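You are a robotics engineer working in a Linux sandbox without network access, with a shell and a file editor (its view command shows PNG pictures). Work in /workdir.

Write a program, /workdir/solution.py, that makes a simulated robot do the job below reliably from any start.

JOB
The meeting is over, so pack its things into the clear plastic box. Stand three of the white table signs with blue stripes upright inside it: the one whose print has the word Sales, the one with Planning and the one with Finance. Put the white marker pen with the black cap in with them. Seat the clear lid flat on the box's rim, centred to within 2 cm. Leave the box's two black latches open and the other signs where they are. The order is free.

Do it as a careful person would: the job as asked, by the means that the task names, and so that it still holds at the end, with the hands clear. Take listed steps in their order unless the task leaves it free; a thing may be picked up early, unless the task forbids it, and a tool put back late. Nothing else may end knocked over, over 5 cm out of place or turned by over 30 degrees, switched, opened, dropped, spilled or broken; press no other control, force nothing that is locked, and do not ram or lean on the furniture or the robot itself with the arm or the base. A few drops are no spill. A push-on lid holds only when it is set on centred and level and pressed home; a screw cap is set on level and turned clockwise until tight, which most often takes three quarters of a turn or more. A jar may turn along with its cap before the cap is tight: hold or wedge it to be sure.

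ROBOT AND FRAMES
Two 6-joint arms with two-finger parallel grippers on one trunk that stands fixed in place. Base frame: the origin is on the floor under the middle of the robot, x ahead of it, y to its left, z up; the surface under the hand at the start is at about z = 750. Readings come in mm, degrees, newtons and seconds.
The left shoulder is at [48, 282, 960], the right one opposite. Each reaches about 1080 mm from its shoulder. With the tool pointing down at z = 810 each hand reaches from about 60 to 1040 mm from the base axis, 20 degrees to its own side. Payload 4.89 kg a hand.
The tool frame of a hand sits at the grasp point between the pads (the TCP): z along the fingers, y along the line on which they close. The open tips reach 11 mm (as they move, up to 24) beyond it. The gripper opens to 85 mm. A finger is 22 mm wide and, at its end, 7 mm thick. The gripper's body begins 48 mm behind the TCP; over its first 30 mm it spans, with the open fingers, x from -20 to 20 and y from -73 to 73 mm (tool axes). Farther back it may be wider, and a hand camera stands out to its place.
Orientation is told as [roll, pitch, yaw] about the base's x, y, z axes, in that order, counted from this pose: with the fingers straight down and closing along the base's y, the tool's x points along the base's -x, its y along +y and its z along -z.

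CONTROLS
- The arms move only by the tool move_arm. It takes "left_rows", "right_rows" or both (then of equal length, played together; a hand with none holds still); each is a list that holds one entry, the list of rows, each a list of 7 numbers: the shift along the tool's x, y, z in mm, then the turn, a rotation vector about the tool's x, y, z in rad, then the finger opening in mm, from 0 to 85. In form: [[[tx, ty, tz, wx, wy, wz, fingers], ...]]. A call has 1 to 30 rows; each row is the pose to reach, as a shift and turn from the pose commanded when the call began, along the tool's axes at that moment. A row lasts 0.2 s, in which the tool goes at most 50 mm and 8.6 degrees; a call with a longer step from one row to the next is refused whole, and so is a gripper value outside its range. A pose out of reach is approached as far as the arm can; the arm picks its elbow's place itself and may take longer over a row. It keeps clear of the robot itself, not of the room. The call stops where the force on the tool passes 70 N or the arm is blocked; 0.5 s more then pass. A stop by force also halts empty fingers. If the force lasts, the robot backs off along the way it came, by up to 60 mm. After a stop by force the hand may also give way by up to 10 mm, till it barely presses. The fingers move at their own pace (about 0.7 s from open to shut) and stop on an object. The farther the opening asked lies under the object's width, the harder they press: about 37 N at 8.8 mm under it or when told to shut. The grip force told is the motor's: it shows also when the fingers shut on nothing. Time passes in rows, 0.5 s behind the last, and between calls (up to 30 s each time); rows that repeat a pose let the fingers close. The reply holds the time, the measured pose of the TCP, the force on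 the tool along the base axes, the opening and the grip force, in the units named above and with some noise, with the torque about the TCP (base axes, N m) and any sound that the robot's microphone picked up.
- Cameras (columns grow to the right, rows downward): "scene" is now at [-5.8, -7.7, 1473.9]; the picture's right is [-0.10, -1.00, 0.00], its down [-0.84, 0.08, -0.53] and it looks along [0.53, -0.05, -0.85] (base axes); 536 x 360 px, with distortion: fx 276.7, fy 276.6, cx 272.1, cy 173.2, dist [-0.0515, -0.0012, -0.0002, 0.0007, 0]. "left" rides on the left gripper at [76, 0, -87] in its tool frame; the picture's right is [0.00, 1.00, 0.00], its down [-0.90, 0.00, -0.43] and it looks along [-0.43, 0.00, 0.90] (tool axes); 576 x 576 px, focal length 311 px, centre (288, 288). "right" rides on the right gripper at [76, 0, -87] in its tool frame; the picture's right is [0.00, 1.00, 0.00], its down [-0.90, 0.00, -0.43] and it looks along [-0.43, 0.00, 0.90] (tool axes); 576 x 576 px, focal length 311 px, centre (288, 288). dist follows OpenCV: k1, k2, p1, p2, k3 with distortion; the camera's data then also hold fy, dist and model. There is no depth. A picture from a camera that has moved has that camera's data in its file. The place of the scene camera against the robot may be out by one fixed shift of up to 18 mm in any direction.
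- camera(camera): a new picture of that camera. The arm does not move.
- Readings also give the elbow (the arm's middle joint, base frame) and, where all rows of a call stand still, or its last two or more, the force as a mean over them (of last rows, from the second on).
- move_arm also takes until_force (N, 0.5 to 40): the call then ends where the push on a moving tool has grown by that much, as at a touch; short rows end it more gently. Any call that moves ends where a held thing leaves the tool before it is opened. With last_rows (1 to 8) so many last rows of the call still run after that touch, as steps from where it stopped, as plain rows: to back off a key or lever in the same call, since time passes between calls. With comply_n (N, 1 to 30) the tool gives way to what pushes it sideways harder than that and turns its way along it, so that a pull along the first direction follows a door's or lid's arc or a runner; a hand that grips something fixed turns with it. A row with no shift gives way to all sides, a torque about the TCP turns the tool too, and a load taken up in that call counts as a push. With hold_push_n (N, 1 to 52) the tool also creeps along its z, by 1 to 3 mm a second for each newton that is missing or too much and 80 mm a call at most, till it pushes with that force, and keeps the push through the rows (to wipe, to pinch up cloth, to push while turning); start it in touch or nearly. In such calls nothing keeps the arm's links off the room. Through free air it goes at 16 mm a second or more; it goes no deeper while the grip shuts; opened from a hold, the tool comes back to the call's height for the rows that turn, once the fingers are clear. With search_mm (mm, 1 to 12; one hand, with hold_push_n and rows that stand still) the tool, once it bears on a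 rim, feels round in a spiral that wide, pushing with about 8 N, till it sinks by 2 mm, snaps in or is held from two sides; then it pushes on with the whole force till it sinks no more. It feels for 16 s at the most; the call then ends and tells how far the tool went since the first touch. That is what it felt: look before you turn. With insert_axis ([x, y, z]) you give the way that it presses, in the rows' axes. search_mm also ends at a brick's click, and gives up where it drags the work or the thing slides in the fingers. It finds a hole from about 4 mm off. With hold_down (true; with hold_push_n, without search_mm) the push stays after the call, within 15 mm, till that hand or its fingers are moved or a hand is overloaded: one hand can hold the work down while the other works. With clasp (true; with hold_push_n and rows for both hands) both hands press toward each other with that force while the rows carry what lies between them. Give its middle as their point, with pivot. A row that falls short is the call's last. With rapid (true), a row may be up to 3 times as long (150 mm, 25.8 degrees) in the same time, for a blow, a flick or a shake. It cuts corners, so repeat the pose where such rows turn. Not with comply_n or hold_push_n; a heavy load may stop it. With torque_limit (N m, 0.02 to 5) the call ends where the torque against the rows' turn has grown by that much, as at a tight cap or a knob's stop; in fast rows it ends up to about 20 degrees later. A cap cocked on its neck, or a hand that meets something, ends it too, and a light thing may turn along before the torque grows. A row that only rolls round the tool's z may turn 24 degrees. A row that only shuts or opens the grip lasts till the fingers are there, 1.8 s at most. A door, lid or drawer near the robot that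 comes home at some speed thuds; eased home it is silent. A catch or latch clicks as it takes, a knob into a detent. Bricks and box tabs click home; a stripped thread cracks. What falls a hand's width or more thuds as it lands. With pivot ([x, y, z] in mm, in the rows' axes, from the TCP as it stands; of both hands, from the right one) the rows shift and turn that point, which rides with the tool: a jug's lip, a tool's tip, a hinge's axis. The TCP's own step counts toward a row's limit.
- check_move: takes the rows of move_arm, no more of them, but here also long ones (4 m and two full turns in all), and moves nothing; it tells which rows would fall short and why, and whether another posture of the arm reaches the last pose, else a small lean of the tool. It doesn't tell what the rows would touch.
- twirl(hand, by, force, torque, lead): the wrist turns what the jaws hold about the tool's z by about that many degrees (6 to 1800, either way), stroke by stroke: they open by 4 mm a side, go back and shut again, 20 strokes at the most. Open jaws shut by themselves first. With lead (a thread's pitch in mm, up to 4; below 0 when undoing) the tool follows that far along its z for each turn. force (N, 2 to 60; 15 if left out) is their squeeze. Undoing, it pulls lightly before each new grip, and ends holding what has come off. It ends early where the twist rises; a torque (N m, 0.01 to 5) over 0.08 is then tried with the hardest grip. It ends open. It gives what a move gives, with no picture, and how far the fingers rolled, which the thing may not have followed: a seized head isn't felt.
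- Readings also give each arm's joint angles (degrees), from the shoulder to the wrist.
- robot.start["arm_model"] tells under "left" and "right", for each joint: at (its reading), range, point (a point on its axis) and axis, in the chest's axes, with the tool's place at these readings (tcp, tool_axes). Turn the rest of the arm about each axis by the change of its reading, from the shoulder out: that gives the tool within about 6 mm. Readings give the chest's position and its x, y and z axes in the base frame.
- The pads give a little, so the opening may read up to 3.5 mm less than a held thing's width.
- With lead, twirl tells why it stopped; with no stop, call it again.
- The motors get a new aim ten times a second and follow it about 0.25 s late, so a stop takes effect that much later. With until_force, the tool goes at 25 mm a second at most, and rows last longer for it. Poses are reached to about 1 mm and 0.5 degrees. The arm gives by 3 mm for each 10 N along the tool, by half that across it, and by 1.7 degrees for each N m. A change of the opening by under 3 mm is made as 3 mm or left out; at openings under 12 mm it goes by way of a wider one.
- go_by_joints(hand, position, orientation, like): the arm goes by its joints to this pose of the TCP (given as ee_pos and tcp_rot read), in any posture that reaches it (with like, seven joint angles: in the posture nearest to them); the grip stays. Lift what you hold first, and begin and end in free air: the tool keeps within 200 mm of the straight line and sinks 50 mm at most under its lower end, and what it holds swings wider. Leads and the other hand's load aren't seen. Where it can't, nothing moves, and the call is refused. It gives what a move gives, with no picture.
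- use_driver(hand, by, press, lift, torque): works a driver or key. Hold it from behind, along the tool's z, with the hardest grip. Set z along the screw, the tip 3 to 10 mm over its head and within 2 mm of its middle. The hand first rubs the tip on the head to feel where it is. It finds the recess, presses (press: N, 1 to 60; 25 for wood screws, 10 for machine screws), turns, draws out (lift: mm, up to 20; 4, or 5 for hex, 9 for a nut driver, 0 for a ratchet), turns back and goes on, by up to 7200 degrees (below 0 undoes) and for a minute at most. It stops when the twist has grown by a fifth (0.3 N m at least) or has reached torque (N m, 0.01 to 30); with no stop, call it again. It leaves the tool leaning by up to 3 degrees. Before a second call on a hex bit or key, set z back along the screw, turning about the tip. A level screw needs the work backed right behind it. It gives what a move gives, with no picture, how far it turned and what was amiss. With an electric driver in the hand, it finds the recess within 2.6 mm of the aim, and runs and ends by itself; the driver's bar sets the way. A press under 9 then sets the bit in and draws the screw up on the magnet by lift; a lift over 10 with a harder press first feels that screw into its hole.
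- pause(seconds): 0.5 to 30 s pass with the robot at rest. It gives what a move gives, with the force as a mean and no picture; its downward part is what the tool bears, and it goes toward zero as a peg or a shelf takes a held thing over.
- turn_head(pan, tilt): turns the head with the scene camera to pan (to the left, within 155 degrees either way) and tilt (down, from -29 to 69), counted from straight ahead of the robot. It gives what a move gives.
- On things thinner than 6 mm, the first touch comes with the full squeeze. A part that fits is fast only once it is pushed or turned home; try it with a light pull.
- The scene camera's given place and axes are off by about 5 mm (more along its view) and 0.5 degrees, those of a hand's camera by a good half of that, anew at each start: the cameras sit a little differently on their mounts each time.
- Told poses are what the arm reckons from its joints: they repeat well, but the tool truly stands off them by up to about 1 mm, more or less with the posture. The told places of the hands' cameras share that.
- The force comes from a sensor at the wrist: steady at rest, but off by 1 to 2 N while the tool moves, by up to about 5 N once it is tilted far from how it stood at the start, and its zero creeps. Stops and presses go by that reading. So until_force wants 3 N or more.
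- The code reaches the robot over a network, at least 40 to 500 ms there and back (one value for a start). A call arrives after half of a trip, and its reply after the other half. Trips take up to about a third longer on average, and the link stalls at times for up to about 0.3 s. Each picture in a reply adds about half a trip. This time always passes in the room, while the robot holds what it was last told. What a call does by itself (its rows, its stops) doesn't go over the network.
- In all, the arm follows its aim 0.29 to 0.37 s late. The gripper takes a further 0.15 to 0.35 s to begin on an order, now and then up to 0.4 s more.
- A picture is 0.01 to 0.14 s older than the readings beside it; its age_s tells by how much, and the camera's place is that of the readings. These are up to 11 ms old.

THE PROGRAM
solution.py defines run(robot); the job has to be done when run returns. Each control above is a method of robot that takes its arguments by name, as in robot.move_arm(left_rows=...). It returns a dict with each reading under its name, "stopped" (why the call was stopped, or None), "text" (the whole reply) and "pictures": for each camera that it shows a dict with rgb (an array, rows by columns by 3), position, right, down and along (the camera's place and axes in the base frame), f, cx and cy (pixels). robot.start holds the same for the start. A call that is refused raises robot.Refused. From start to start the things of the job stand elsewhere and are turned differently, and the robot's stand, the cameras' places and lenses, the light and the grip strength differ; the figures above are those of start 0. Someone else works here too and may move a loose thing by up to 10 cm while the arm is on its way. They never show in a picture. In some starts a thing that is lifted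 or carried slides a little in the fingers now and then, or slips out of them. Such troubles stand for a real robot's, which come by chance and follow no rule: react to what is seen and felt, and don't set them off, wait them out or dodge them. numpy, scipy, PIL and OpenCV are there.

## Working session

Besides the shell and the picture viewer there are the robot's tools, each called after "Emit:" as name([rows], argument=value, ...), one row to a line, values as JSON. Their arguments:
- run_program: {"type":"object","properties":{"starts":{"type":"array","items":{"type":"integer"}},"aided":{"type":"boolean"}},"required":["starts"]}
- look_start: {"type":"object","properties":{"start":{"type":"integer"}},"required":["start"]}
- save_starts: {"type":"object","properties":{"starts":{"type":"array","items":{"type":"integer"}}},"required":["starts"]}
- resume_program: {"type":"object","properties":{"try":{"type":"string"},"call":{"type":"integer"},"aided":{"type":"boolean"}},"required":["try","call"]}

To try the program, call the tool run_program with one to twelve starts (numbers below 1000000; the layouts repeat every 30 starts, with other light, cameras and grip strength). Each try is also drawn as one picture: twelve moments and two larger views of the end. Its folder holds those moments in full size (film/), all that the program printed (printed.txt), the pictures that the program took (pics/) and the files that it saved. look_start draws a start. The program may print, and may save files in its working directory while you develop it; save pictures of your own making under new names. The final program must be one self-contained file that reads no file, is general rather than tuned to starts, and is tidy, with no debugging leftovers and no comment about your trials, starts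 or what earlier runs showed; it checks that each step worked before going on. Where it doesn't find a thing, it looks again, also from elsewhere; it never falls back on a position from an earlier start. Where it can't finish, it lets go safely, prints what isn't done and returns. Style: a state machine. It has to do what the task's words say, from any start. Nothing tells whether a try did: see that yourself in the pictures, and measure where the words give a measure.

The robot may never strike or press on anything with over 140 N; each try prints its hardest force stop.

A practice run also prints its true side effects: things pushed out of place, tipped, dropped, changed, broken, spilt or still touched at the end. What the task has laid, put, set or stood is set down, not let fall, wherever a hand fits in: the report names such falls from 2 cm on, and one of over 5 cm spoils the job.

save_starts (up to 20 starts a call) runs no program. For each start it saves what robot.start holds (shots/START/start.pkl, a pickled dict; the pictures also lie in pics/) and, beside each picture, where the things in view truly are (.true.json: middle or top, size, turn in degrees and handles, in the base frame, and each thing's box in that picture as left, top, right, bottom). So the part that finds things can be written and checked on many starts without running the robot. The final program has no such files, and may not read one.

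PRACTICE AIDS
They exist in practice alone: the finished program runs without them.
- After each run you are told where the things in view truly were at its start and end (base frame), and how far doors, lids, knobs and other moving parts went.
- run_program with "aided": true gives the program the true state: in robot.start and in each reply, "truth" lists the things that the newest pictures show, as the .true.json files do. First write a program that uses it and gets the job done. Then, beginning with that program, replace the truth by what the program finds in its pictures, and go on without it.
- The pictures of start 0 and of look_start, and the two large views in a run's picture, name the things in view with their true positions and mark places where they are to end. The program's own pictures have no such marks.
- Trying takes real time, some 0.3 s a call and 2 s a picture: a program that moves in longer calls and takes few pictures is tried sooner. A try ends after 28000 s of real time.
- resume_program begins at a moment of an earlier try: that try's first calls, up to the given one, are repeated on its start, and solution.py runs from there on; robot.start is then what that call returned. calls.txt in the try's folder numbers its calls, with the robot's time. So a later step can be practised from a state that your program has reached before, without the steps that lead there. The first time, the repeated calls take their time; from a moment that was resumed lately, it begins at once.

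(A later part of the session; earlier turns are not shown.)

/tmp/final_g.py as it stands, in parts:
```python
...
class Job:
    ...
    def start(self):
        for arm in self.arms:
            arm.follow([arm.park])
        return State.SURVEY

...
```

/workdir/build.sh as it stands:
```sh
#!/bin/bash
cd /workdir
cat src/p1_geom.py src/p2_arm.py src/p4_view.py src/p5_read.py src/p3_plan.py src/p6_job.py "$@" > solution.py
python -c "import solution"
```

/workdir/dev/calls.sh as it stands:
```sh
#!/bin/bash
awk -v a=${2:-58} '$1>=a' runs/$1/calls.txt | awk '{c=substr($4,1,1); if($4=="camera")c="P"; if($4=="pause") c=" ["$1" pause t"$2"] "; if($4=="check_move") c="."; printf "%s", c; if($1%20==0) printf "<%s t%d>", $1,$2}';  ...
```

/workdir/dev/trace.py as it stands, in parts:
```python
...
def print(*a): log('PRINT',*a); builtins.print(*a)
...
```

View /workdir/runs/084_start213/film.png

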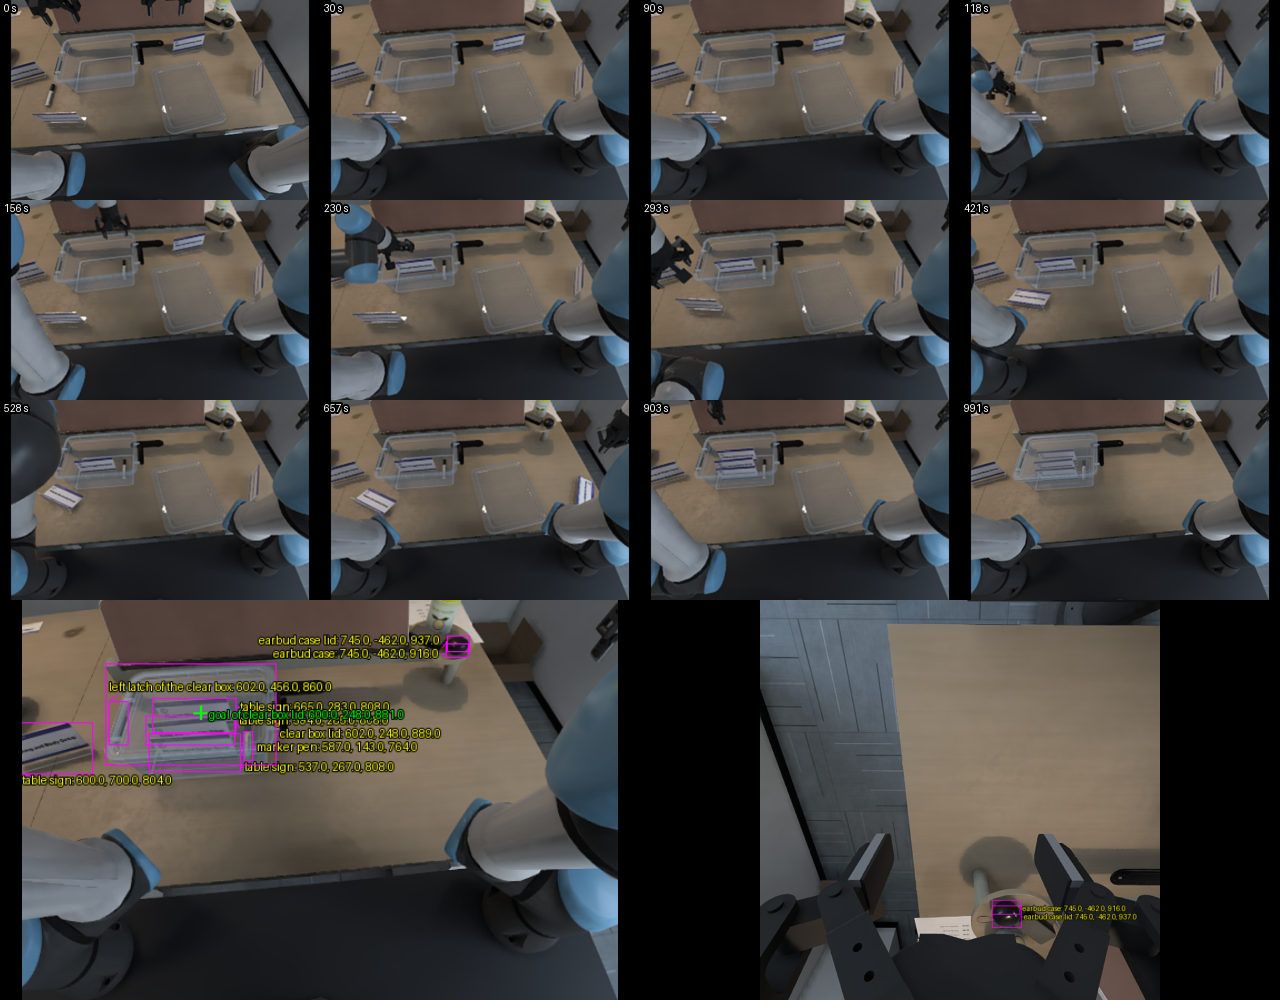

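```bash
cd /workdir; dev/calls.sh 084_start213; echo; dev/calls.sh 084_start216; grep -v -E "^[0-9]+ [0-9.]+ s (move_arm|check_move|camera|pause)$" runs/084_start213/calls.txt | head; ls runs/084_start213/film; ls runs/084_start213/pics | wc -l
```

```text
P.m<60 t110>Pm.mmmmm.m.Pmmmmm.mP<80 t152>.mP.mP.m.mPm.mmm.mm.<100 t198>Pmmmmm.m.mP.mP.mP.mm<120 t245>Pm.mmm [127 pause t262.5] .m.mP.mP.mP.m<140 t279>P.mP.mP.mP.m.mP.mmPm<160 t325>.mmm [165 pause t339.6] .m.mP.mP.mmP.mP<180 t361>.mP.mP.m.mP.mPm.mmm [200 pause t411.5] <200 t411>.m.mP.mP.mP.mP.mP.mP<220 t452>.mP.mPm.mmm.m.mmmmmm<240 t500>m.mP.mP.mP.mP.mP.mmP<260 t536>.mP.mPm.mmm [272 pause t574.7] .m.mP.mP<280 t585>.mP.mP.mP.mP.mP.m.mP<300 t626>.mmPm.mmm [310 pause t654.3] .m.mP.mP.m<320 t668>mP.mP.mP.mP.mPm.mmm.<340 t717>m.mmmmmmm.mP.mPm.mmm<360 t766>.mm.Pmmmmm.mP.m.mP.m<380 t809>P.mPm.mmm.m.mmmmmmm.<400 t855>mP.mPm.mmm.m.Pmmmmm.<420 t903>mP.mP.mP.mP.mP.m.mPm<440 t931>.mmmm.m.Pmmmmmmmmmmm<460 t968>m.mP.mm.mP.m

P.m<60 t111>Pm.mmmmm [69 pause t128.7] .m.mP.mP.mP<80 t141>.mP.mP.mP.mP.mP.mmPm<100 t172>.mmmmm.m.Pmmmmm.mP.m<120 t215>P.mP.mm.mPm.mmm [136 pause t246.2] .m.m<140 t253>P.mP.mP.mP.mP.mP.m.m<160 t293>P.mPm.mmmm [171 pause t318.1] .m.mP.mP.<180 t327>mP.mP.mP.mP.m.mP.mmP<200 t371>m.mmm [206 pause t387.1] .m.mP.mP.mmP.m<220 t409>P.mP.mP.mP.mmPm.mmm.<240 t457>mm.Pmmmmm.mP.mP.mP.m<260 t499>m.mmPm.mmm.m.Pmmmmm.<280 t549>mP.mP.m.mP.mmPm.mmm [300 pause t590.1] <300 t590>.m.mP.mP.mmP.mP.mP.m<320 t629>P.mPm.mmm [330 pause t650.3] .m.mP.mP.m<340 t663>mP.mP.mP.mP.mPm.mmm [360 pause t711.8] <360 t711>.m.mP.mP.mmP.mP.mP.m<380 t752>P.mPm.mmm.mm.Pmmmmm.<400 t800>mP.mP.mP.mP.mP.mPm.m<420 t832>mmm.m.Pmmmmmmmmmmm.m<440 t868>.mP.mP.m
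00_0s.png
01_30s.png
02_90s.png
03_118s.png
04_156s.png
05_230s.png
06_293s.png
07_421s.png
08_528s.png
09_657s.png
10_903s.png
11_991s.png
196
```

```bash
cd /workdir && sed -n '222,243p;330,349p;381,400p' runs/084_start213/calls.txt | awk '{printf "%s %s %s (+%.1f) | ", $1,$2,$4,$2-p; p=$2; if(NR%4==0) print ""}'; cat > solution.py <<'EOF'
def run(robot):
    print(robot.start['text'][:900])
    print([(t['name'][:12], t['centre'], t['tilt'], t['yaw']) for t in robot.start.get('truth', []) if t['name'] == 'table sign'])
EOF
```

```text
222 455.7 move_arm (+455.7) | 223 455.8 camera (+0.1) | 224 459.0 check_move (+3.2) | 225 463.3 move_arm (+4.3) | 
226 463.4 camera (+0.1) | 227 464.5 move_arm (+1.1) | 228 464.6 check_move (+0.1) | 229 471.1 move_arm (+6.5) | 
230 472.9 move_arm (+1.8) | 231 476.6 move_arm (+3.7) | 232 476.9 check_move (+0.3) | 233 481.7 move_arm (+4.8) | 
234 481.7 check_move (+0.0) | 235 488.5 move_arm (+6.8) | 236 493.0 move_arm (+4.5) | 237 494.6 move_arm (+1.6) | 
238 496.1 move_arm (+1.5) | 239 498.6 move_arm (+2.5) | 240 500.4 move_arm (+1.8) | 241 503.1 move_arm (+2.7) | 
242 503.6 check_move (+0.5) | 243 506.9 move_arm (+3.3) | 330 697.5 move_arm (+190.6) | 331 697.5 camera (+0.0) | 
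332 699.1 check_move (+1.6) | 333 703.4 move_arm (+4.3) | 334 703.5 camera (+0.1) | 335 704.7 move_arm (+1.2) | 
336 704.8 check_move (+0.1) | 337 711.3 move_arm (+6.5) | 338 713.0 move_arm (+1.7) | 339 717.0 move_arm (+4.0) | 
340 717.3 check_move (+0.3) | 341 722.1 move_arm (+4.8) | 342 722.2 check_move (+0.1) | 343 728.9 move_arm (+6.7) | 
344 732.4 move_arm (+3.5) | 345 734.8 move_arm (+2.4) | 346 736.4 move_arm (+1.6) | 347 738.9 move_arm (+2.5) | 
348 740.6 move_arm (+1.7) | 349 743.4 move_arm (+2.8) | 381 809.9 camera (+66.5) | 382 811.9 check_move (+2.0) | 
383 816.3 move_arm (+4.4) | 384 816.4 camera (+0.1) | 385 817.5 move_arm (+1.1) | 386 817.6 check_move (+0.1) | 
387 824.1 move_arm (+6.5) | 388 825.9 move_arm (+1.8) | 389 829.2 move_arm (+3.3) | 390 829.6 check_move (+0.4) | 
391 834.3 move_arm (+4.7) | 392 834.4 check_move (+0.1) | 393 841.1 move_arm (+6.7) | 394 844.9 move_arm (+3.8) | 
395 847.1 move_arm (+2.2) | 396 848.2 move_arm (+1.1) | 397 850.9 move_arm (+2.7) | 398 852.7 move_arm (+1.8) | 
399 855.4 move_arm (+2.7) | 400 855.9 check_move (+0.5) | 
```

Emit:
resume_program(try="084_start213", call=238, aided=true)

```text
start 213: the program ran to its end; ended at 496 s after 0 calls; force stops 0; side effects: sign tipped; sign is still touched; picture: runs/085_start213/film.png
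truly, at the start (base frame, mm): table sign middle [734.0, -251.0, 804.0], turned -78.0 degrees; storage box top [594.0, 249.0, 754.0], turned -87.0 degrees; table sign middle [441.0, -571.0, 804.0], turned -26.0 degrees; table sign middle [307.0, 420.0, 804.0], turned -94.0 degrees; marker pen middle [458.0, 530.0, 759.0], turned -90.0 degrees; clear box lid middle [413.0, -182.0, 758.0], turned 8.0 degrees; rim of the clear storage box top [594.0, 249.0, 881.0], turned -87.0 degrees; clear storage box middle [594.0, 249.0, 822.0], turned -87.0 degrees; right latch of the clear box middle [605.0, 41.0, 860.0], turned to 158.0 degrees (shut 0.0, open 158.0); left latch of the clear box middle [583.0, 457.0, 860.0], turned to 158.0 degrees (shut 0.0, open 158.0)
truly, at the end (base frame, mm): table sign middle [601.0, 285.0, 808.0], turned 92.0 degrees; storage box top [606.0, 248.0, 754.0], turned -90.0 degrees; table sign middle [405.0, -530.0, 804.0], turned -26.0 degrees; table sign middle [429.0, 474.0, 808.0], turned -111.0 degrees; marker pen middle [594.0, 140.0, 764.0], turned -90.0 degrees; clear box lid middle [413.0, -182.0, 758.0], turned 8.0 degrees; rim of the clear storage box top [606.0, 248.0, 881.0], turned -90.0 degrees; left latch of the clear box middle [606.0, 456.0, 860.0], turned to 158.0 degrees (shut 0.0, open 158.0); table sign middle [600.0, 700.0, 804.0], turned -76.0 degrees; clear storage box middle [606.0, 248.0, 822.0], turned -90.0 degrees; earbud case lid middle [745.0, -462.0, 937.0], turned to -0.0 degrees (shut 0.0, open 100.0); earbud case middle [745.0, -462.0, 916.0], turned -70.0 degrees
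truly, parts that move: right latch of the clear box turns from 0 (shut) to 158 (open) degrees: 158 at the start, 158 to 158 on the way, 158 at the end; left latch of the clear box turns from 0 (shut) to 158 (open) degrees: 158 at the start, 158 to 158 on the way, 158 at the end; earbud case lid turns from 0 (shut) to 100 (open) degrees: -0 at the start, -0 to -0 on the way, -0 at the end; canister flap turns from 0 (shut) to 130 (open) degrees: -0 at the start, -0 to -0 on the way, -0 at the end; right cable flap turns from 0 (shut) to 100 (open) degrees: -0 at the start, -0 to -0 on the way, -0 at the end; right pedestal top drawer slides from 0 (shut) to 360 (open) mm: 0 at the start, 0 to 0 on the way, 0 at the end
time_s: 496.1
left_ee_pos: [393.1, 556.3, 784.3]
left_tcp_rot: [-64.2, 0.1, 60.0]
left_ft_force: [-0.1, 0.2, -1.6]
left_mean force: [-0.09, 0.47, -1.58]
left_torque: [-0.23, -0.08, 0.0]
left_gripper_width: 11.9
left_gripper_force: 0.0
left_joint angles: [-87.6, 23.1, 0.0, 155.1, 134.4, 37.1, -50.2]
left_elbow: [74.1, 585.9, 1351.0]
right_ee_pos: [400.2, -559.5, 1150.3]
right_tcp_rot: [0.0, 0.0, -0.1]
right_ft_force: [-0.9, -0.6, 0.2]
right_mean force: [-0.75, -0.69, 0.26]
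right_torque: [0.09, -0.14, 0.0]
right_gripper_width: 85.3
right_gripper_force: 0.1
right_joint angles: [-43.7, -20.4, 0.0, 105.4, 85.1, 90.0, -43.6]
right_elbow: [-41.9, -312.1, 1358.0]
left joints allow a turn about the tool's z of: [120.0, -220.0]
chest position: [-0.0, 0.1, 959.8]
chest axes: [[1.0, 0.0, 0.0], [0.0, 1.0, 0.0], [0.0, 0.0, 1.0]]
head pan, tilt: [-5.4, 59.3]
[('table sign', [601.0, 285.0, 808.0], 0, 92.0), ('table sign', [405.0, -530.0, 804.0], 0, -26.0), ('table sign', [429.0, 474.0, 808.0], 38, -111.0), ('table sign', [600.0, 700.0, 804.0], 0, -76.0)]
```

```bash
cd /workdir && cat > solution.py <<'EOF'
def run(robot):
    print([l for l in robot.start['text'].split('\n') if 'joint' not in l and 'elbow' not in l and 'chest' not in l], robot.start.get('stopped'))
EOF
```

```text
(no output)
```

Emit:
resume_program(try="084_start213", call=396, aided=true)

```text
start 213: the program ran to its end; ended at 856 s after 0 calls; force stops 0; side effects: sign tipped; sign tipped; sign was dropped, not set down; sign was dropped, not set down; table sign was let fall 29 cm into its place; table sign was let fall 31 cm into its place; picture: runs/086_start213/film.png
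truly, at the start (base frame, mm): table sign middle [734.0, -251.0, 804.0], turned -78.0 degrees; storage box top [594.0, 249.0, 754.0], turned -87.0 degrees; table sign middle [441.0, -571.0, 804.0], turned -26.0 degrees; table sign middle [307.0, 420.0, 804.0], turned -94.0 degrees; marker pen middle [458.0, 530.0, 759.0], turned -90.0 degrees; clear box lid middle [413.0, -182.0, 758.0], turned 8.0 degrees; rim of the clear storage box top [594.0, 249.0, 881.0], turned -87.0 degrees; clear storage box middle [594.0, 249.0, 822.0], turned -87.0 degrees; right latch of the clear box middle [605.0, 41.0, 860.0], turned to 158.0 degrees (shut 0.0, open 158.0); left latch of the clear box middle [583.0, 457.0, 860.0], turned to 158.0 degrees (shut 0.0, open 158.0)
truly, at the end (base frame, mm): table sign middle [601.0, 284.0, 808.0], turned 92.0 degrees; storage box top [607.0, 247.0, 754.0], turned -90.0 degrees; table sign middle [485.0, -394.0, 764.0], turned -5.0 degrees; table sign middle [374.0, 548.0, 764.0], turned -133.0 degrees; marker pen middle [595.0, 140.0, 764.0], turned -90.0 degrees; clear box lid middle [413.0, -176.0, 758.0], turned 8.0 degrees; rim of the clear storage box top [607.0, 247.0, 881.0], turned -90.0 degrees; left latch of the clear box middle [608.0, 456.0, 860.0], turned to 158.0 degrees (shut 0.0, open 158.0); table sign middle [600.0, 700.0, 804.0], turned -76.0 degrees; clear storage box middle [607.0, 247.0, 822.0], turned -90.0 degrees; earbud case lid middle [745.0, -462.0, 937.0], turned to -0.0 degrees (shut 0.0, open 100.0); earbud case middle [745.0, -462.0, 916.0], turned -70.0 degrees
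truly, parts that move: right latch of the clear box turns from 0 (shut) to 158 (open) degrees: 158 at the start, 158 to 158 on the way, 158 at the end; left latch of the clear box turns from 0 (shut) to 158 (open) degrees: 158 at the start, 158 to 158 on the way, 158 at the end; earbud case lid turns from 0 (shut) to 100 (open) degrees: -0 at the start, -0 to -0 on the way, -0 at the end; right pedestal top drawer slides from 0 (shut) to 360 (open) mm: 0 at the start, 0 to 0 on the way, 0 at the end; canister flap turns from 0 (shut) to 130 (open) degrees: -0 at the start, -0 to -0 on the way, -0 at the end; right cable flap turns from 0 (shut) to 100 (open) degrees: -0 at the start, -0 to -0 on the way, -0 at the end
['time_s: 855.7', 'left_ee_pos: [363.6, 564.4, 887.7]', 'left_tcp_rot: [-64.0, -0.1, 60.3]', 'left_ft_force: [-0.5, 0.5, -1.1]', 'left_mean force: [-0.33, 0.41, -1.03]', 'left_torque: [-0.22, -0.04, 0.01]', 'left_gripper_width: 11.9', 'left_gripper_force: 0.0', 'right_ee_pos: [405.2, -568.0, 1174.1]', 'right_tcp_rot: [0.3, -0.1, 0.4]', 'right_ft_force: [-1.0, -0.4, 0.5]', 'right_mean force: [-0.66, -0.62, 0.68]', 'right_torque: [0.07, -0.15, -0.01]', 'right_gripper_width: 85.3', 'right_gripper_force: 0.0', 'head pan, tilt: [-5.4, 59.3]'] None
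```

```bash
cd /workdir && cat dev/trace.py; cat dev/drop.py; ls dev
```

```text
# ======== development trace (not part of the final program)
import sys,time,builtins,traceback,pickle
def log(*a):
    with open('log.txt','a') as f: builtins.print(*a,file=f)
def print(*a): log('PRINT',*a); builtins.print(*a)
def fr(F): return '(%.0f %.0f %.0f h%.0f l%.1f)'%(*F[:3,3],heading(F),lean(F))
class Spy:
    def __init__(s,robot):
        s.r=robot; s.start=robot.start; s.Refused=robot.Refused; s.n=0; s.truth=robot.start.get('truth',[]); s.t=0; s.prev={}
    def __getattr__(s,name):
        def f(**kw):
            r=getattr(s.r,name)(**kw); s.n+=1; s.t=r.get('time_s') or s.t
            if 'truth' in r: s.truth=r['truth']
            ex={k:r[k] for k in r if k not in s.start and 'joints allow' not in k and 'mean force' not in k and k!='taken' and k!='stops so far' and 'stopped in' not in k}
            if name=='check_move':
                if 'every row is in reach' not in r['text']: log('      CHECK',r['text'][:200].replace('\n',' '))
            elif r['stopped']:
                h='left' if 'left_rows' in kw else 'right'
                log('      #%d'%s.n,name,np.round(r[h+'_ee_pos'],1).tolist(),'w',r[h+'_gripper_width'],'F',r[h+'_ft_force'],(r['stopped'] or '')[:70],ex or '')
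            return r
        return f
NAMES={'sign':'table sign','pen':'marker pen','lid':'clear box lid','box':'clear storage box'}
def versus(job,th):
    c=[t for t in job.link.robot.truth if t['name']==NAMES.get(th.kind)]
    if not c: return ''
    m=th.middle if th.kind!='pen' else apply(th.frame,[-9,0,9.5])
    t=min(c,key=lambda t:np.linalg.norm(t['centre']-m))
    yaw=t['yaw']+(90 if th.kind=='pen' else 0)
    return 'err %s yaw%+.1f truetilt %s'%(np.round(m-t['centre'],1).tolist(),wrap(heading(th.frame)-yaw,180),t['tilt'])
def traced(name):
    inner=getattr(Job,name)
    def f(self):
        t0=time.process_time(); sp=self.link.robot; n0=sp.n
        try: out=inner(self)
        except Setback: log('#%d-%d t%.0f'%(n0,sp.n,sp.t),name.upper(),self.subject and self.subject.name,'-> setback'); raise
        except Exception: log(traceback.format_exc()); raise
        th=self.subject; more=''
        if name=='survey': more=' '.join('%s%s'%(t.name or '?',fr(t.frame)) for t in self.things if not t.lost and t.kind not in('stand','shelf'))+' lens '+str([a.lens_steps.round(2).tolist() for a in self.arms])
        elif name in('inspect','search'): more='%s %s doubt=%d lost=%d done=%d %s'%(th.name,fr(th.frame),th.doubted,th.lost,self.done(th),versus(self,th))
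        elif name=='plan': p=self.transfer; more='%s %s'%(th.name,p and (p.arm.name,p.grasp.round().tolist(),'foot' if p.grip.by_foot else '','box' if self.into_box else 'DESK',fr(p.goal),len(p.exit)))
        elif name=='choose': return out
        log('#%d-%d t%.0f cpu%.1f'%(n0,sp.n,sp.t,time.process_time()-t0),name.upper(),more,'' if out is State.CHOOSE else '->'+out.name)
        return out
    setattr(Job,name,f)
for _s in State:
    if _s is not State.DONE: traced(_s.name.lower())
_sight=Job.sight
SIGHTS=[]
def sight(self,thing,view,*a):
    r=_sight(self,thing,view,*a); o=r or thing
    SIGHTS.append(dict(n=self.link.robot.n,width=view.arm.width,index=self.things.index(thing),things=[(t.kind,t.frame,t.name,t.lost) for t in self.things],truth=self.link.robot.truth,result=r and r.frame,state=sys._getframe(1).f_code.co_name))
    log('    sight #%d'%self.link.robot.n,thing.name,'ok' if r else 'NO','str %.2f share %.2f'%(strength([view],o),view.shares(o).mean()),'moved %.1f'%displacement(o,thing),('leg %.2f %s'%(view.legibility(o),np.round(list(word_scores(view,o).values()),2)) if thing.kind=='sign' else ''),fr(o.frame) if displacement(o,thing)>5 else '')
    return r
Job.sight=sight
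_red=Job.rediscover
REDS=[]
def rediscover(self,thing,views,region):
    if thing.tries: REDS.append(dict(n=self.link.robot.n,views=[(v.arm.name,v.told,v.n) for v in views],region=region,index=self.things.index(thing),things=[(t.kind,t.frame,t.name,t.lost) for t in self.things],truth=self.link.robot.truth))
    _red(self,thing,views,region)
Job.rediscover=rediscover
_picture=Arm.picture
def picture(self):
    p=dict(_picture(self)); p['n']=self.link.robot.n; return p
Arm.picture=picture
_vinit=View.__init__
def vinit(self,picture,arm,with_hand=False):
    _vinit(self,picture,arm,with_hand); self.n=picture.get('n')
View.__init__=vinit
_hook=Job.hook_lid
def hook(self):
    _hook(self); log('    hooked at',(self.arm.pose-self.transfer.setting).round(1).tolist())
Job.hook_lid=hook
_play=Arm.play
def play(self,poses,**o):
    try:
        a0=self.aim; r=_play(self,poses,**o)
        if not r and not o:
            with open('drift.txt','a') as f: builtins.print(self.link.robot.n,self.name,int(self.load is not None),round(np.linalg.norm(poses[-1][:3]-a0[:3])),*(self.pose-self.aim).round(2),file=f)
        return r
    except Setback as e:
        if 'reach' in str(e): log('   SHORT',poses[-1].round(),self.pose.round(),self.link.last[self.name+'_joint angles'],self.link.last['text'][:300].replace('\n',' '))
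        raise
Arm.play=play
HOOK=[]
def run(robot):
    job=Job(Spy(robot))
    for h in HOOK: h(job)
    try: job.run()
    except Exception: log(traceback.format_exc()); builtins.print('CRASH',traceback.format_exc()[-600:])
    pickle.dump({a.name:(a.mount,a.lens_steps,a.lens_error) for a in job.arms},open('lens.pkl','wb'))
    pickle.dump(SIGHTS,open('sights.pkl','wb')); pickle.dump(REDS,open('reds.pkl','wb'))


# ======== practice only: let go of the load on purpose, to exercise the recovery
DROP_P={'sign':0.4,'pen':0.25,'lid':0.3}; DROP_MAX=2
def install(job):
    sp=job.link.robot; rng=np.random.default_rng(int(abs(sum(sp.start['left_ee_pos'])*10+sp.start['pictures']['left']['rgb'].sum()))%2**31)
    st=dict(load=None,left=None,n=0); inner=sp.__getattr__('move_arm')
    def move_arm(**kw):
        arm=job.arm
        if arm.load is not st['load']:
            st['load']=arm.load; st['left']=None
            if arm.load is not None and st['n']<DROP_MAX and not job.transfer.grip.by_foot and rng.random()<DROP_P[arm.load.kind]: st['left']=int(rng.uniform(6,60))
        key=arm.name+'_rows'
        if st['left'] is None: return inner(**kw)
        rows=[list(r) for r in kw[key][0]]; per=3 if 'until_force' in kw else 1
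        if st['left']>=len(rows)/per or rows[0][6]>0: st['left']-=len(rows)//per; return inner(**kw)
        k=st['left']*per; st['left']=None; st['n']+=1; rows=rows[:k+4]
        for r in rows[k:]: r[6]=arm.load_width+12
        r=inner(**{key:[rows]}); log('   DROP',arm.load.name,np.round(r[arm.name+'_ee_pos']).tolist())
        r=dict(inner(**{key:[[[0,0,0,0,0,0,0]]*2]})); r['stopped']='the held thing left the tool'
        return r
    sp.move_arm=move_arm
HOOK.append(install)
aided.py
calls.sh
collect.py
data.py
drop.py
e1.py
e2.py
e3.py
e4.py
e5.py
e6.py
e7.py
ed.py
fake.py
jolt.py
lean.py
lib0.py
lidcollect.py
liddata.py
liddrop.py
list.py
mont.py
neardrop.py
odd.py
order.py
pics.py
replay.py
resume.py
signdata.py
slant.py
spy.py
summ.py
swung.py
trace.py
truelid.py
vis0.py
width.py
```

```bash
cd /workdir && sed -i "s/(r\['stopped'\] or '')\[:70\]/(r['stopped'] or '')[:(70 if 'as was asked' in r['stopped'] else 260)]/" dev/trace.py && ./build.sh dev/trace.py && grep -h "70 N\|passed" runs/*/log.txt | head -20; grep -l "foot DESK" runs/*/log.txt | wc -l;  grep -h "'foot'" runs/*/log.txt | wc -l
```

```text
      #344 move_arm [391.9, 512.1, 781.2] w 4.4 F [-0.4, 0.5, -1.8] stopped in row 19 (left hand): the force on the tool passed its limit  {'stops so far': '1, the hardest at 70 N'}
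      #345 move_arm [391.6, 513.0, 781.3] w 12.0 F [-1.0, 0.8, -1.6]  {'stops so far': '1, the hardest at 70 N'}
      #346 move_arm [375.7, 528.4, 791.9] w 12.0 F [-0.7, 0.4, -1.2]  {'stops so far': '1, the hardest at 70 N'}
      #347 move_arm [358.6, 543.1, 802.2] w 12.0 F [-0.3, 0.8, -1.0]  {'stops so far': '1, the hardest at 70 N'}
      #348 move_arm [359.1, 544.0, 972.0] w 12.0 F [-0.7, 0.8, -1.4]  {'stops so far': '1, the hardest at 70 N'}
      #350 move_arm [518.8, 446.3, 978.1] w 85.3 F [-0.4, -0.6, -0.4]  {'stops so far': '1, the hardest at 70 N'}
      #353 move_arm [462.7, 603.2, 951.8] w 33.6 F [-0.1, -0.7, 0.1]  {'stops so far': '1, the hardest at 70 N'}
      #355 move_arm [494.2, 535.4, 951.6] w 33.6 F [-0.4, -0.3, -0.4]  {'stops so far': '1, the hardest at 70 N'}
      #356 move_arm [493.8, 534.9, 841.5] w 33.6 F [0.0, -0.5, 0.4]  {'stops so far': '1, the hardest at 70 N'}
      #357 move_arm [493.7, 534.8, 841.3] w 4.0 F [0.0, -1.1, 0.4]  {'stops so far': '1, the hardest at 70 N'}
      #358 move_arm [494.2, 535.6, 1026.9] w 4.0 F [-0.5, -0.5, -1.8]  {'stops so far': '1, the hardest at 70 N'}
      #360 move_arm [539.4, 196.8, 1028.2] w 4.0 F [-0.3, -0.4, -1.8]  {'stops so far': '1, the hardest at 70 N'}
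      #362 move_arm [538.9, 196.6, 909.5] w 4.0 F [0.2, 0.0, -1.6]  {'stops so far': '1, the hardest at 70 N'}
      #363 move_arm [538.9, 196.0, 844.9] w 4.0 F [-0.2, -0.6, 0.5] stopped in row 19 (left hand): the force on the tool changed by as muc {'stops so far': '1, the hardest at 70 N'}
      #364 move_arm [538.8, 196.1, 844.9] w 30.0 F [-0.2, -0.5, -0.3]  {'stops so far': '1, the hardest at 70 N'}
      #365 move_arm [537.8, 194.7, 1027.1] w 30.0 F [-0.4, -0.5, -0.7]  {'stops so far': '1, the hardest at 70 N'}
      #367 move_arm [542.8, 222.5, 1150.5] w 85.3 F [-0.4, -0.5, -0.4]  {'stops so far': '1, the hardest at 70 N'}
      #370 move_arm [630.5, 365.6, 971.2] w 85.3 F [-0.7, -0.9, -0.5]  {'stops so far': '1, the hardest at 70 N'}
      #373 move_arm [670.7, 208.1, 992.3] w 85.3 F [0.4, -0.1, -0.3]  {'stops so far': '1, the hardest at 70 N'}
      #376 move_arm [710.1, 204.3, 999.7] w 85.3 F [0.6, 0.1, -0.6]  {'stops so far': '1, the hardest at 70 N'}
0
53
```

Emit:
run_program(starts=[213,216], aided=true)

```text
start 213: the program ran to its end; ended at 439 s after 219 calls; force stops 0; side effects: none; picture: runs/087_start213/film.png
truly, at the start (base frame, mm): table sign middle [734.0, -251.0, 804.0], turned -78.0 degrees; storage box top [594.0, 249.0, 754.0], turned -87.0 degrees; table sign middle [441.0, -571.0, 804.0], turned -26.0 degrees; table sign middle [307.0, 420.0, 804.0], turned -94.0 degrees; marker pen middle [458.0, 530.0, 759.0], turned -90.0 degrees; clear box lid middle [413.0, -182.0, 758.0], turned 8.0 degrees; rim of the clear storage box top [594.0, 249.0, 881.0], turned -87.0 degrees; clear storage box middle [594.0, 249.0, 822.0], turned -87.0 degrees; right latch of the clear box middle [605.0, 41.0,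 860.0], turned to 158.0 degrees (shut 0.0, open 158.0); left latch of the clear box middle [583.0, 457.0, 860.0], turned to 158.0 degrees (shut 0.0, open 158.0)
truly, at the end (base frame, mm): table sign middle [585.0, 287.0, 808.0], turned 93.0 degrees; storage box top [587.0, 250.0, 754.0], turned -87.0 degrees; table sign middle [522.0, 282.0, 808.0], turned 93.0 degrees; table sign middle [649.0, 289.0, 808.0], turned -87.0 degrees; marker pen middle [582.0, 142.0, 764.0], turned -87.0 degrees; clear box lid middle [589.0, 251.0, 889.0], turned 93.0 degrees; rim of the clear storage box top [587.0, 250.0, 881.0], turned -87.0 degrees; left latch of the clear box middle [577.0, 458.0, 860.0], turned to 158.0 degrees (shut 0.0, open 158.0); earbud case lid middle [745.0, -462.0, 937.0], turned to -0.0 degrees (shut 0.0, open 100.0); earbud case middle [745.0, -462.0, 916.0], turned -70.0 degrees; table sign middle [600.0, 700.0, 804.0], turned -76.0 degrees
truly, parts that move: right latch of the clear box turns from 0 (shut) to 158 (open) degrees: 158 at the start, 158 to 158 on the way, 158 at the end; left latch of the clear box turns from 0 (shut) to 158 (open) degrees: 158 at the start, 158 to 158 on the way, 158 at the end; earbud case lid turns from 0 (shut) to 100 (open) degrees: -0 at the start, -0 to -0 on the way, -0 at the end; canister flap turns from 0 (shut) to 130 (open) degrees: -0 at the start, -0 to -0 on the way, -0 at the end; right cable flap turns from 0 (shut) to 100 (open) degrees: -0 at the start, -0 to -0 on the way, -0 at the end; right pedestal top drawer slides from 0 (shut) to 360 (open) mm: 0 at the start, 0 to 0 on the way, 0 at the end
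All is packed and the lid is seated.

start 216: the program ran to its end; ended at 420 s after 217 calls; force stops 0; side effects: none; picture: runs/087_start216/film.png
truly, at the start (base frame, mm): table sign middle [776.0, -338.0, 804.0], turned -108.0 degrees; storage box top [628.0, 130.0, 754.0], turned -96.0 degrees; table sign middle [330.0, -632.0, 804.0], turned 142.0 degrees; table sign middle [335.0, 204.0, 804.0], turned 170.0 degrees; marker pen middle [508.0, 430.0, 759.0], turned -90.0 degrees; clear box lid middle [480.0, -310.0, 758.0], turned 8.0 degrees; rim of the clear storage box top [628.0, 130.0, 881.0], turned -96.0 degrees; left latch of the clear box middle [651.0, 337.0, 860.0], turned to 158.0 degrees (shut 0.0, open 158.0); clear storage box middle [628.0, 130.0, 822.0], turned -96.0 degrees; right latch of the clear box middle [606.0, -77.0, 860.0], turned to 158.0 degrees (shut 0.0, open 158.0); earbud case lid middle [795.0, -562.0, 937.0], turned to -0.0 degrees (shut 0.0, open 100.0); power bank middle [846.0, -491.0, 917.0], turned -133.0 degrees; earbud case middle [795.0, -562.0, 916.0], turned -70.0 degrees; yellow canister lid middle [905.0, -542.0, 1020.0], turned -123.0 degrees; black marker pen cap middle [561.0, 430.0, 760.0], turned -90.0 degrees; wipes canister middle [905.0, -542.0, 963.0], turned -123.0 degrees
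truly, at the end (base frame, mm): table sign middle [629.0, 167.0, 808.0], turned -97.0 degrees; storage box top [622.0, 131.0, 754.0], turned -97.0 degrees; table sign middle [563.0, 172.0, 808.0], turned -97.0 degrees; table sign middle [690.0, 157.0, 808.0], turned 83.0 degrees; marker pen middle [600.0, 24.0, 764.0], turned -96.0 degrees; clear box lid middle [623.0, 132.0, 889.0], turned 83.0 degrees; rim of the clear storage box top [622.0, 131.0, 881.0], turned -97.0 degrees; left latch of the clear box middle [646.0, 338.0, 860.0], turned to 158.0 degrees (shut 0.0, open 158.0); table sign middle [650.0, 600.0, 804.0], turned -76.0 degrees; earbud case lid middle [795.0, -562.0, 937.0], turned to -0.0 degrees (shut 0.0, open 100.0)
truly, parts that move: left latch of the clear box turns from 0 (shut) to 158 (open) degrees: 158 at the start, 158 to 158 on the way, 158 at the end; right latch of the clear box turns from 0 (shut) to 158 (open) degrees: 158 at the start, 158 to 158 on the way, 158 at the end; earbud case lid turns from 0 (shut) to 100 (open) degrees: -0 at the start, -0 to -0 on the way, -0 at the end; canister flap turns from 0 (shut) to 130 (open) degrees: -0 at the start, -0 to -0 on the way, -0 at the end; right cable flap turns from 0 (shut) to 100 (open) degrees: -0 at the start, -0 to -0 on the way, -0 at the end; right pedestal top drawer slides from 0 (shut) to 360 (open) mm: 0 at the start, 0 to 0 on the way, 0 at the end
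All is packed and the lid is seated.
```

```bash
cd /workdir && grep -l "passed its limit" runs/*/log.txt; for f in $(grep -l "'foot'" runs/*/log.txt | tail -14); do echo == $f; awk '/PLAN.*foot/{p=1; print substr($0,1,170)} p&&/move_arm.*stopped/{print substr($0,1,150)} p&&/SET_DOWN|setback/{p=0; print substr($0,1,80)}' $f; done
```

```text
runs/034_start1/log.txt
== runs/035_start34/log.txt
#193-193 t420 cpu3.4 PLAN Finance ('left', [293.0, 132.0, 808.0, 13.0, -0.0, 98.0], 'foot', 'DESK', '(389 453 750 h-150 l0.0)', 4) ->APPROACH
#200-211 t454 cpu0.8 CARRY  ->SET_DOWN
== runs/035_start35/log.txt
#140-140 t346 cpu3.0 PLAN Planning ('right', [510.0, -505.0, 808.0, 13.0, -0.0, -4.0], 'foot', 'DESK', '(541 -581 750 h150 l0.0)', 2) ->APPROACH
#147-149 t378 cpu0.3 CARRY  ->SET_DOWN
== runs/036_start0/log.txt
#169-169 t360 cpu2.2 PLAN Sales ('left', [565.0, -121.0, 821.0, 10.0, 3.0, -24.0], 'foot', 'DESK', '(487 550 750 h-150 l0.0)', 2) ->APPROACH
#178-181 t396 cpu0.2 CARRY  ->SET_DOWN
== runs/036_start1/log.txt
#245-245 t510 cpu3.0 PLAN Planning ('right', [617.0, -243.0, 823.0, -12.0, -3.0, 121.0], 'foot', 'DESK', '(589 -97 750 h-150 l0.0)', 2) ->APPROACH
      #253 move_arm [616.6, -243.1, 908.0] w 0.0 F [0.3, -0.4, -0.8] stopped in row 6 (right hand): the held thing left the tool; the comma 
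#251-253 t535 TAKE Planning -> setback
#281-281 t593 cpu3.1 PLAN Planning ('right', [621.0, -243.0, 822.0, -12.0, -4.0, 120.0], 'foot', 'DESK', '(589 -97 750 h-150 l0.0)', 2) ->APPROACH
#289-292 t627 cpu0.2 CARRY  ->SET_DOWN
#593-593 t1245 cpu3.0 PLAN Planning ('right', [606.0, -127.0, 806.0, 0.0, -0.0, 27.0], 'foot', 'DESK', '(439 -98 750 h150 l0.0)', 2) ->APPROACH
#600-603 t1276 cpu0.2 CARRY  ->SET_DOWN
== runs/036_start5/log.txt
#133-133 t297 cpu1.5 PLAN Sales ('left', [676.0, -223.0, 808.0, 2.0, -1.0, -43.0], 'foot', 'DESK', '(393 502 750 h180 l0.0)', 4) ->APPROACH
#142-145 t332 cpu0.2 CARRY  ->SET_DOWN
#274-274 t626 cpu2.4 PLAN Finance ('left', [283.0, 157.0, 811.0, 13.0, -0.0, 101.0], 'foot', 'DESK', '(643 442 750 h150 l0.0)', 2) ->APPROACH
#281-283 t654 cpu0.2 CARRY  ->SET_DOWN
== runs/036_start6/log.txt
#158-158 t314 cpu2.4 PLAN Sales ('right', [713.0, -231.0, 825.0, -18.0, 13.0, -126.0], 'foot', 'DESK', '(637 -628 750 h150 l0.0)', 4) ->APPROACH
#166-169 t348 cpu0.2 CARRY  ->SET_DOWN
#258-258 t549 cpu3.5 PLAN Planning ('right', [555.0, -238.0, 822.0, -16.0, 0.0, 156.0], 'foot', 'DESK', '(387 -627 750 h-120 l0.0)', 2) ->APPROACH
#268-271 t588 cpu0.2 CARRY  ->SET_DOWN
== runs/036_start7/log.txt
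#357-357 t753 cpu3.8 PLAN Planning ('right', [399.0, -207.0, 825.0, -15.0, 4.0, -96.0], 'foot', 'DESK', '(539 -626 750 h150 l0.0)', 2) ->APPROACH
#364-366 t783 cpu0.3 CARRY  ->SET_DOWN
== runs/037_start48/log.txt
#171-171 t411 cpu2.8 PLAN Planning ('right', [427.0, -650.0, 808.0, -13.0, -0.0, -89.0], 'foot', 'DESK', '(491 -628 750 h150 l0.0)', 2) ->APPROACH
#179-182 t440 cpu0.3 CARRY  ->SET_DOWN
== runs/038_start43/log.txt
#124-124 t274 cpu2.0 PLAN Sales ('left', [513.0, -162.0, 821.0, 16.0, 0.0, -22.0], 'foot', 'DESK', '(442 457 750 h180 l0.0)', 2) ->APPROACH
#134-138 t310 cpu0.2 CARRY  ->SET_DOWN
#209-209 t478 cpu2.4 PLAN Planning ('right', [450.0, -545.0, 807.0, 1.0, 0.0, -165.0], 'foot', 'DESK', '(486 -624 750 h-150 l0.0)', 2) ->APPROACH
#218-221 t512 cpu0.2 CARRY  ->SET_DOWN
== runs/040_start75/log.txt
#696-696 t1360 cpu1.7 PLAN Sales ('right', [480.0, -496.0, 806.0, -1.0, -0.0, 36.0], 'foot', 'DESK', '(441 -518 750 h180 l0.0)', 2) ->APPROACH
#704-707 t1383 cpu0.2 CARRY  ->SET_DOWN
== runs/040_start77/log.txt
#437-437 t845 cpu1.3 PLAN Planning ('right', [429.0, -538.0, 808.0, 13.0, -0.0, -67.0], 'foot', 'DESK', '(438 -529 750 h-180 l0.0)', 4) ->APPROACH
#446-450 t878 cpu0.2 CARRY  ->SET_DOWN
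== runs/040_start80/log.txt
#487-487 t1001 cpu1.4 PLAN Planning ('right', [492.0, -171.0, 808.0, -13.0, -0.0, 7.0], 'foot', 'DESK', '(442 -570 750 h-180 l0.0)', 2) ->APPROACH
#495-498 t1026 cpu0.2 CARRY  ->SET_DOWN
== runs/040_start81/log.txt
#305-305 t581 cpu2.4 PLAN Planning ('right', [621.0, -613.0, 808.0, 13.0, -0.0, 56.0], 'foot', 'DESK', '(591 -581 750 h150 l0.0)', 4) ->APPROACH
#313-317 t612 cpu0.2 CARRY  ->SET_DOWN
#763-763 t1584 cpu1.3 PLAN Sales ('left', [574.0, 174.0, 814.0, -11.0, 0.0, -3.0], 'foot', 'DESK', '(336 498 750 h90 l0.0)', 2) ->APPROACH
#771-775 t1610 cpu0.2 CARRY  ->SET_DOWN
== runs/040_start82/log.txt
#1170-1170 t2244 cpu2.7 PLAN Finance ('left', [441.0, 278.0, 808.0, -13.0, -0.0, -93.0], 'foot', 'DESK', '(440 383 750 h180 l0.0)', 4) ->APPROACH
      #1180 move_arm [406.6, 318.3, 877.6] w 0.0 F [0.6, 0.2, 0.3] stopped in row 7 (left hand): the held thing left the tool; the comman 
#1178-1180 t2269 TAKE Finance -> setback
```

```bash
cd /workdir && for f in $(grep -l "'foot'" runs/*/log.txt); do awk -v f=$f '/PLAN.*foot/{p=1; next} p&&/CARRY/{c=1;next} c&&/move_arm.*stopped/{print f, substr($0,7,130)} c&&/SET_DOWN|setback/{p=0;c=0}' $f; done | tail -60; sed -n '/#336/,/#348/p' runs/034_start1/log.txt | cut -c1-200
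```

```text
runs/020_start11/log.txt #305 move_arm [332.3, -602.2, 781.1] w 4.5 F [1.8, 0.4, 1.8] stopped in row 19 (right hand): the force on the tool changed by as m
runs/020_start3/log.txt #179 move_arm [555.1, -444.1, 778.7] w 4.5 F [3.0, -1.1, 0.0] stopped in row 19 (right hand): the force on the tool changed by as 
runs/021_start22/log.txt #204 move_arm [643.6, -667.9, 788.3] w 4.4 F [-1.2, 0.3, -2.1] stopped in row 18 (right hand): the force on the tool changed by as
runs/021_start22/log.txt #238 move_arm [638.0, -668.2, 779.1] w 4.4 F [-1.4, 1.0, -0.6] stopped in row 19 (right hand): the force on the tool changed by as
runs/027_start26/log.txt #174 move_arm [444.5, -619.3, 777.9] w 4.3 F [2.8, 0.1, 0.8] stopped in row 19 (right hand): the force on the tool changed by as m
runs/034_start0/log.txt #243 move_arm [467.5, 551.1, 778.0] w 4.3 F [2.5, 1.6, -0.4] stopped in row 20 (left hand): the force on the tool changed by as mu
runs/034_start1/log.txt #231 move_arm [425.3, 527.3, 785.7] w 4.4 F [0.0, 0.9, -2.3] stopped in row 18 (left hand): the force on the tool changed by as mu
runs/034_start1/log.txt #294 move_arm [602.8, -123.0, 780.4] w 4.4 F [1.5, -5.1, 2.3] stopped in row 19 (right hand): the force on the tool changed by as 
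runs/034_start1/log.txt #344 move_arm [391.9, 512.1, 781.2] w 4.4 F [-0.4, 0.5, -1.8] stopped in row 19 (left hand): the force on the tool passed its limi
runs/034_start4/log.txt #370 move_arm [497.6, 113.8, 895.9] w 3.9 F [-0.4, 0.0, -0.4] stopped in row 6 (left hand): the force on the tool changed by as mu
runs/034_start4/log.txt #429 move_arm [552.4, -595.2, 780.8] w 4.3 F [-0.5, 1.4, -1.1] stopped in row 19 (right hand): the force on the tool changed by as
runs/034_start5/log.txt #316 move_arm [488.1, -569.2, 779.9] w 4.5 F [0.5, -0.1, -0.2] stopped in row 19 (right hand): the force on the tool changed by as
runs/034_start5/log.txt #368 move_arm [518.4, 206.2, 846.6] w 4.0 F [0.3, -0.5, 0.7] stopped in row 17 (right hand): the force on the tool changed by as m
runs/034_start5/log.txt #447 move_arm [508.9, -553.8, 778.3] w 4.5 F [0.5, 0.7, 1.5] stopped in row 20 (right hand): the force on the tool changed by as m
runs/034_start5/log.txt #489 move_arm [456.1, 206.3, 846.1] w 4.0 F [0.9, -0.1, 1.0] stopped in row 18 (right hand): the force on the tool changed by as m
runs/034_start6/log.txt #296 move_arm [386.6, -57.6, 778.4] w 4.4 F [0.8, -0.9, -1.7] stopped in row 19 (right hand): the force on the tool changed by as 
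runs/034_start6/log.txt #368 move_arm [528.0, -619.1, 781.5] w 4.4 F [1.0, -0.6, -3.3] stopped in row 19 (right hand): the force on the tool changed by as
runs/034_start7/log.txt #308 move_arm [649.2, -590.8, 779.3] w 4.3 F [4.3, -2.6, -1.7] stopped in row 19 (right hand): the force on the tool changed by as
runs/035_start34/log.txt #214 move_arm [372.8, 447.7, 778.8] w 4.3 F [0.9, 2.0, 1.1] stopped in row 8 (left hand): the force on the tool changed by as much
runs/035_start35/log.txt #152 move_arm [554.7, -556.6, 778.0] w 4.3 F [-1.2, 5.2, -1.7] stopped in row 9 (right hand): the force on the tool changed by as 
runs/036_start0/log.txt #184 move_arm [474.0, 576.6, 778.1] w 4.3 F [-0.4, -1.4, -2.8] stopped in row 11 (left hand): the force on the tool changed by as 
runs/036_start1/log.txt #295 move_arm [603.8, -121.6, 779.0] w 4.4 F [1.5, -5.1, 3.2] stopped in row 9 (right hand): the force on the tool changed by as m
runs/036_start1/log.txt #606 move_arm [425.1, -122.1, 778.9] w 4.4 F [1.9, -2.4, 3.0] stopped in row 8 (right hand): the force on the tool changed by as m
runs/036_start5/log.txt #148 move_arm [392.9, 530.0, 778.3] w 4.5 F [-2.7, -1.3, -1.8] stopped in row 8 (left hand): the force on the tool changed by as m
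runs/036_start5/log.txt #286 move_arm [657.0, 467.6, 779.5] w 4.5 F [-2.0, -2.0, 0.0] stopped in row 9 (left hand): the force on the tool changed by as mu
runs/036_start6/log.txt #172 move_arm [624.5, -655.4, 779.8] w 4.4 F [-2.2, -0.2, 0.1] stopped in row 8 (right hand): the force on the tool changed by as 
runs/036_start6/log.txt #274 move_arm [412.3, -642.9, 777.8] w 4.4 F [-0.6, -0.6, -2.1] stopped in row 10 (right hand): the force on the tool changed by a
runs/036_start7/log.txt #369 move_arm [524.7, -650.9, 778.5] w 4.3 F [1.3, -3.7, -2.5] stopped in row 9 (right hand): the force on the tool changed by as 
runs/037_start48/log.txt #185 move_arm [476.4, -652.1, 778.3] w 4.4 F [3.2, 2.2, 0.9] stopped in row 8 (right hand): the force on the tool changed by as mu
runs/038_start43/log.txt #141 move_arm [440.7, 484.7, 778.4] w 4.4 F [1.4, 3.4, -1.8] stopped in row 8 (left hand): the force on the tool changed by as muc
runs/038_start43/log.txt #224 move_arm [500.2, -647.7, 777.8] w 4.4 F [-0.5, -1.4, -1.4] stopped in row 9 (right hand): the force on the tool changed by as
runs/040_start75/log.txt #710 move_arm [441.8, -546.1, 778.7] w 4.5 F [4.6, 0.3, -1.9] stopped in row 8 (right hand): the force on the tool changed by as m
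runs/040_start77/log.txt #453 move_arm [438.0, -557.7, 777.8] w 4.5 F [-0.1, 1.1, 4.8] stopped in row 9 (right hand): the force on the tool changed by as m
runs/040_start80/log.txt #501 move_arm [441.9, -598.6, 780.0] w 4.4 F [-0.2, 2.1, -0.7] stopped in row 8 (right hand): the force on the tool changed by as 
runs/040_start81/log.txt #320 move_arm [605.3, -556.0, 778.4] w 4.5 F [0.9, 2.1, 0.8] stopped in row 9 (right hand): the force on the tool changed by as mu
runs/040_start81/log.txt #778 move_arm [366.2, 528.1, 779.0] w 4.5 F [3.9, 1.3, -0.9] stopped in row 9 (left hand): the force on the tool changed by as muc
    sight #336 Finance ok str 0.59 share 0.96 moved 2.2 leg 0.89 [0.69 0.63 0.63] 
#333-338 t717 cpu0.5 APPROACH  ->TAKE
#338-340 t723 cpu0.0 TAKE  ->CARRY
#340-342 t728 cpu0.2 CARRY  ->SET_DOWN
      #344 move_arm [391.9, 512.1, 781.2] w 4.4 F [-0.4, 0.5, -1.8] stopped in row 19 (left hand): the force on the tool passed its limit  {'stops so far': '1, the hardest at 70 N'}
      #345 move_arm [391.6, 513.0, 781.3] w 12.0 F [-1.0, 0.8, -1.6]  {'stops so far': '1, the hardest at 70 N'}
      #346 move_arm [375.7, 528.4, 791.9] w 12.0 F [-0.7, 0.4, -1.2]  {'stops so far': '1, the hardest at 70 N'}
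      #347 move_arm [358.6, 543.1, 802.2] w 12.0 F [-0.3, 0.8, -1.0]  {'stops so far': '1, the hardest at 70 N'}
      #348 move_arm [359.1, 544.0, 972.0] w 12.0 F [-0.7, 0.8, -1.4]  {'stops so far': '1, the hardest at 70 N'}
```

```bash
cd /workdir && cat > solution.py <<'EOF'
def run(robot):
    print([l for l in robot.start['text'].split('\n') if 'joint' not in l and 'elbow' not in l and 'chest' not in l], robot.start.get('stopped'))
EOF
```

```text
(no output)
```

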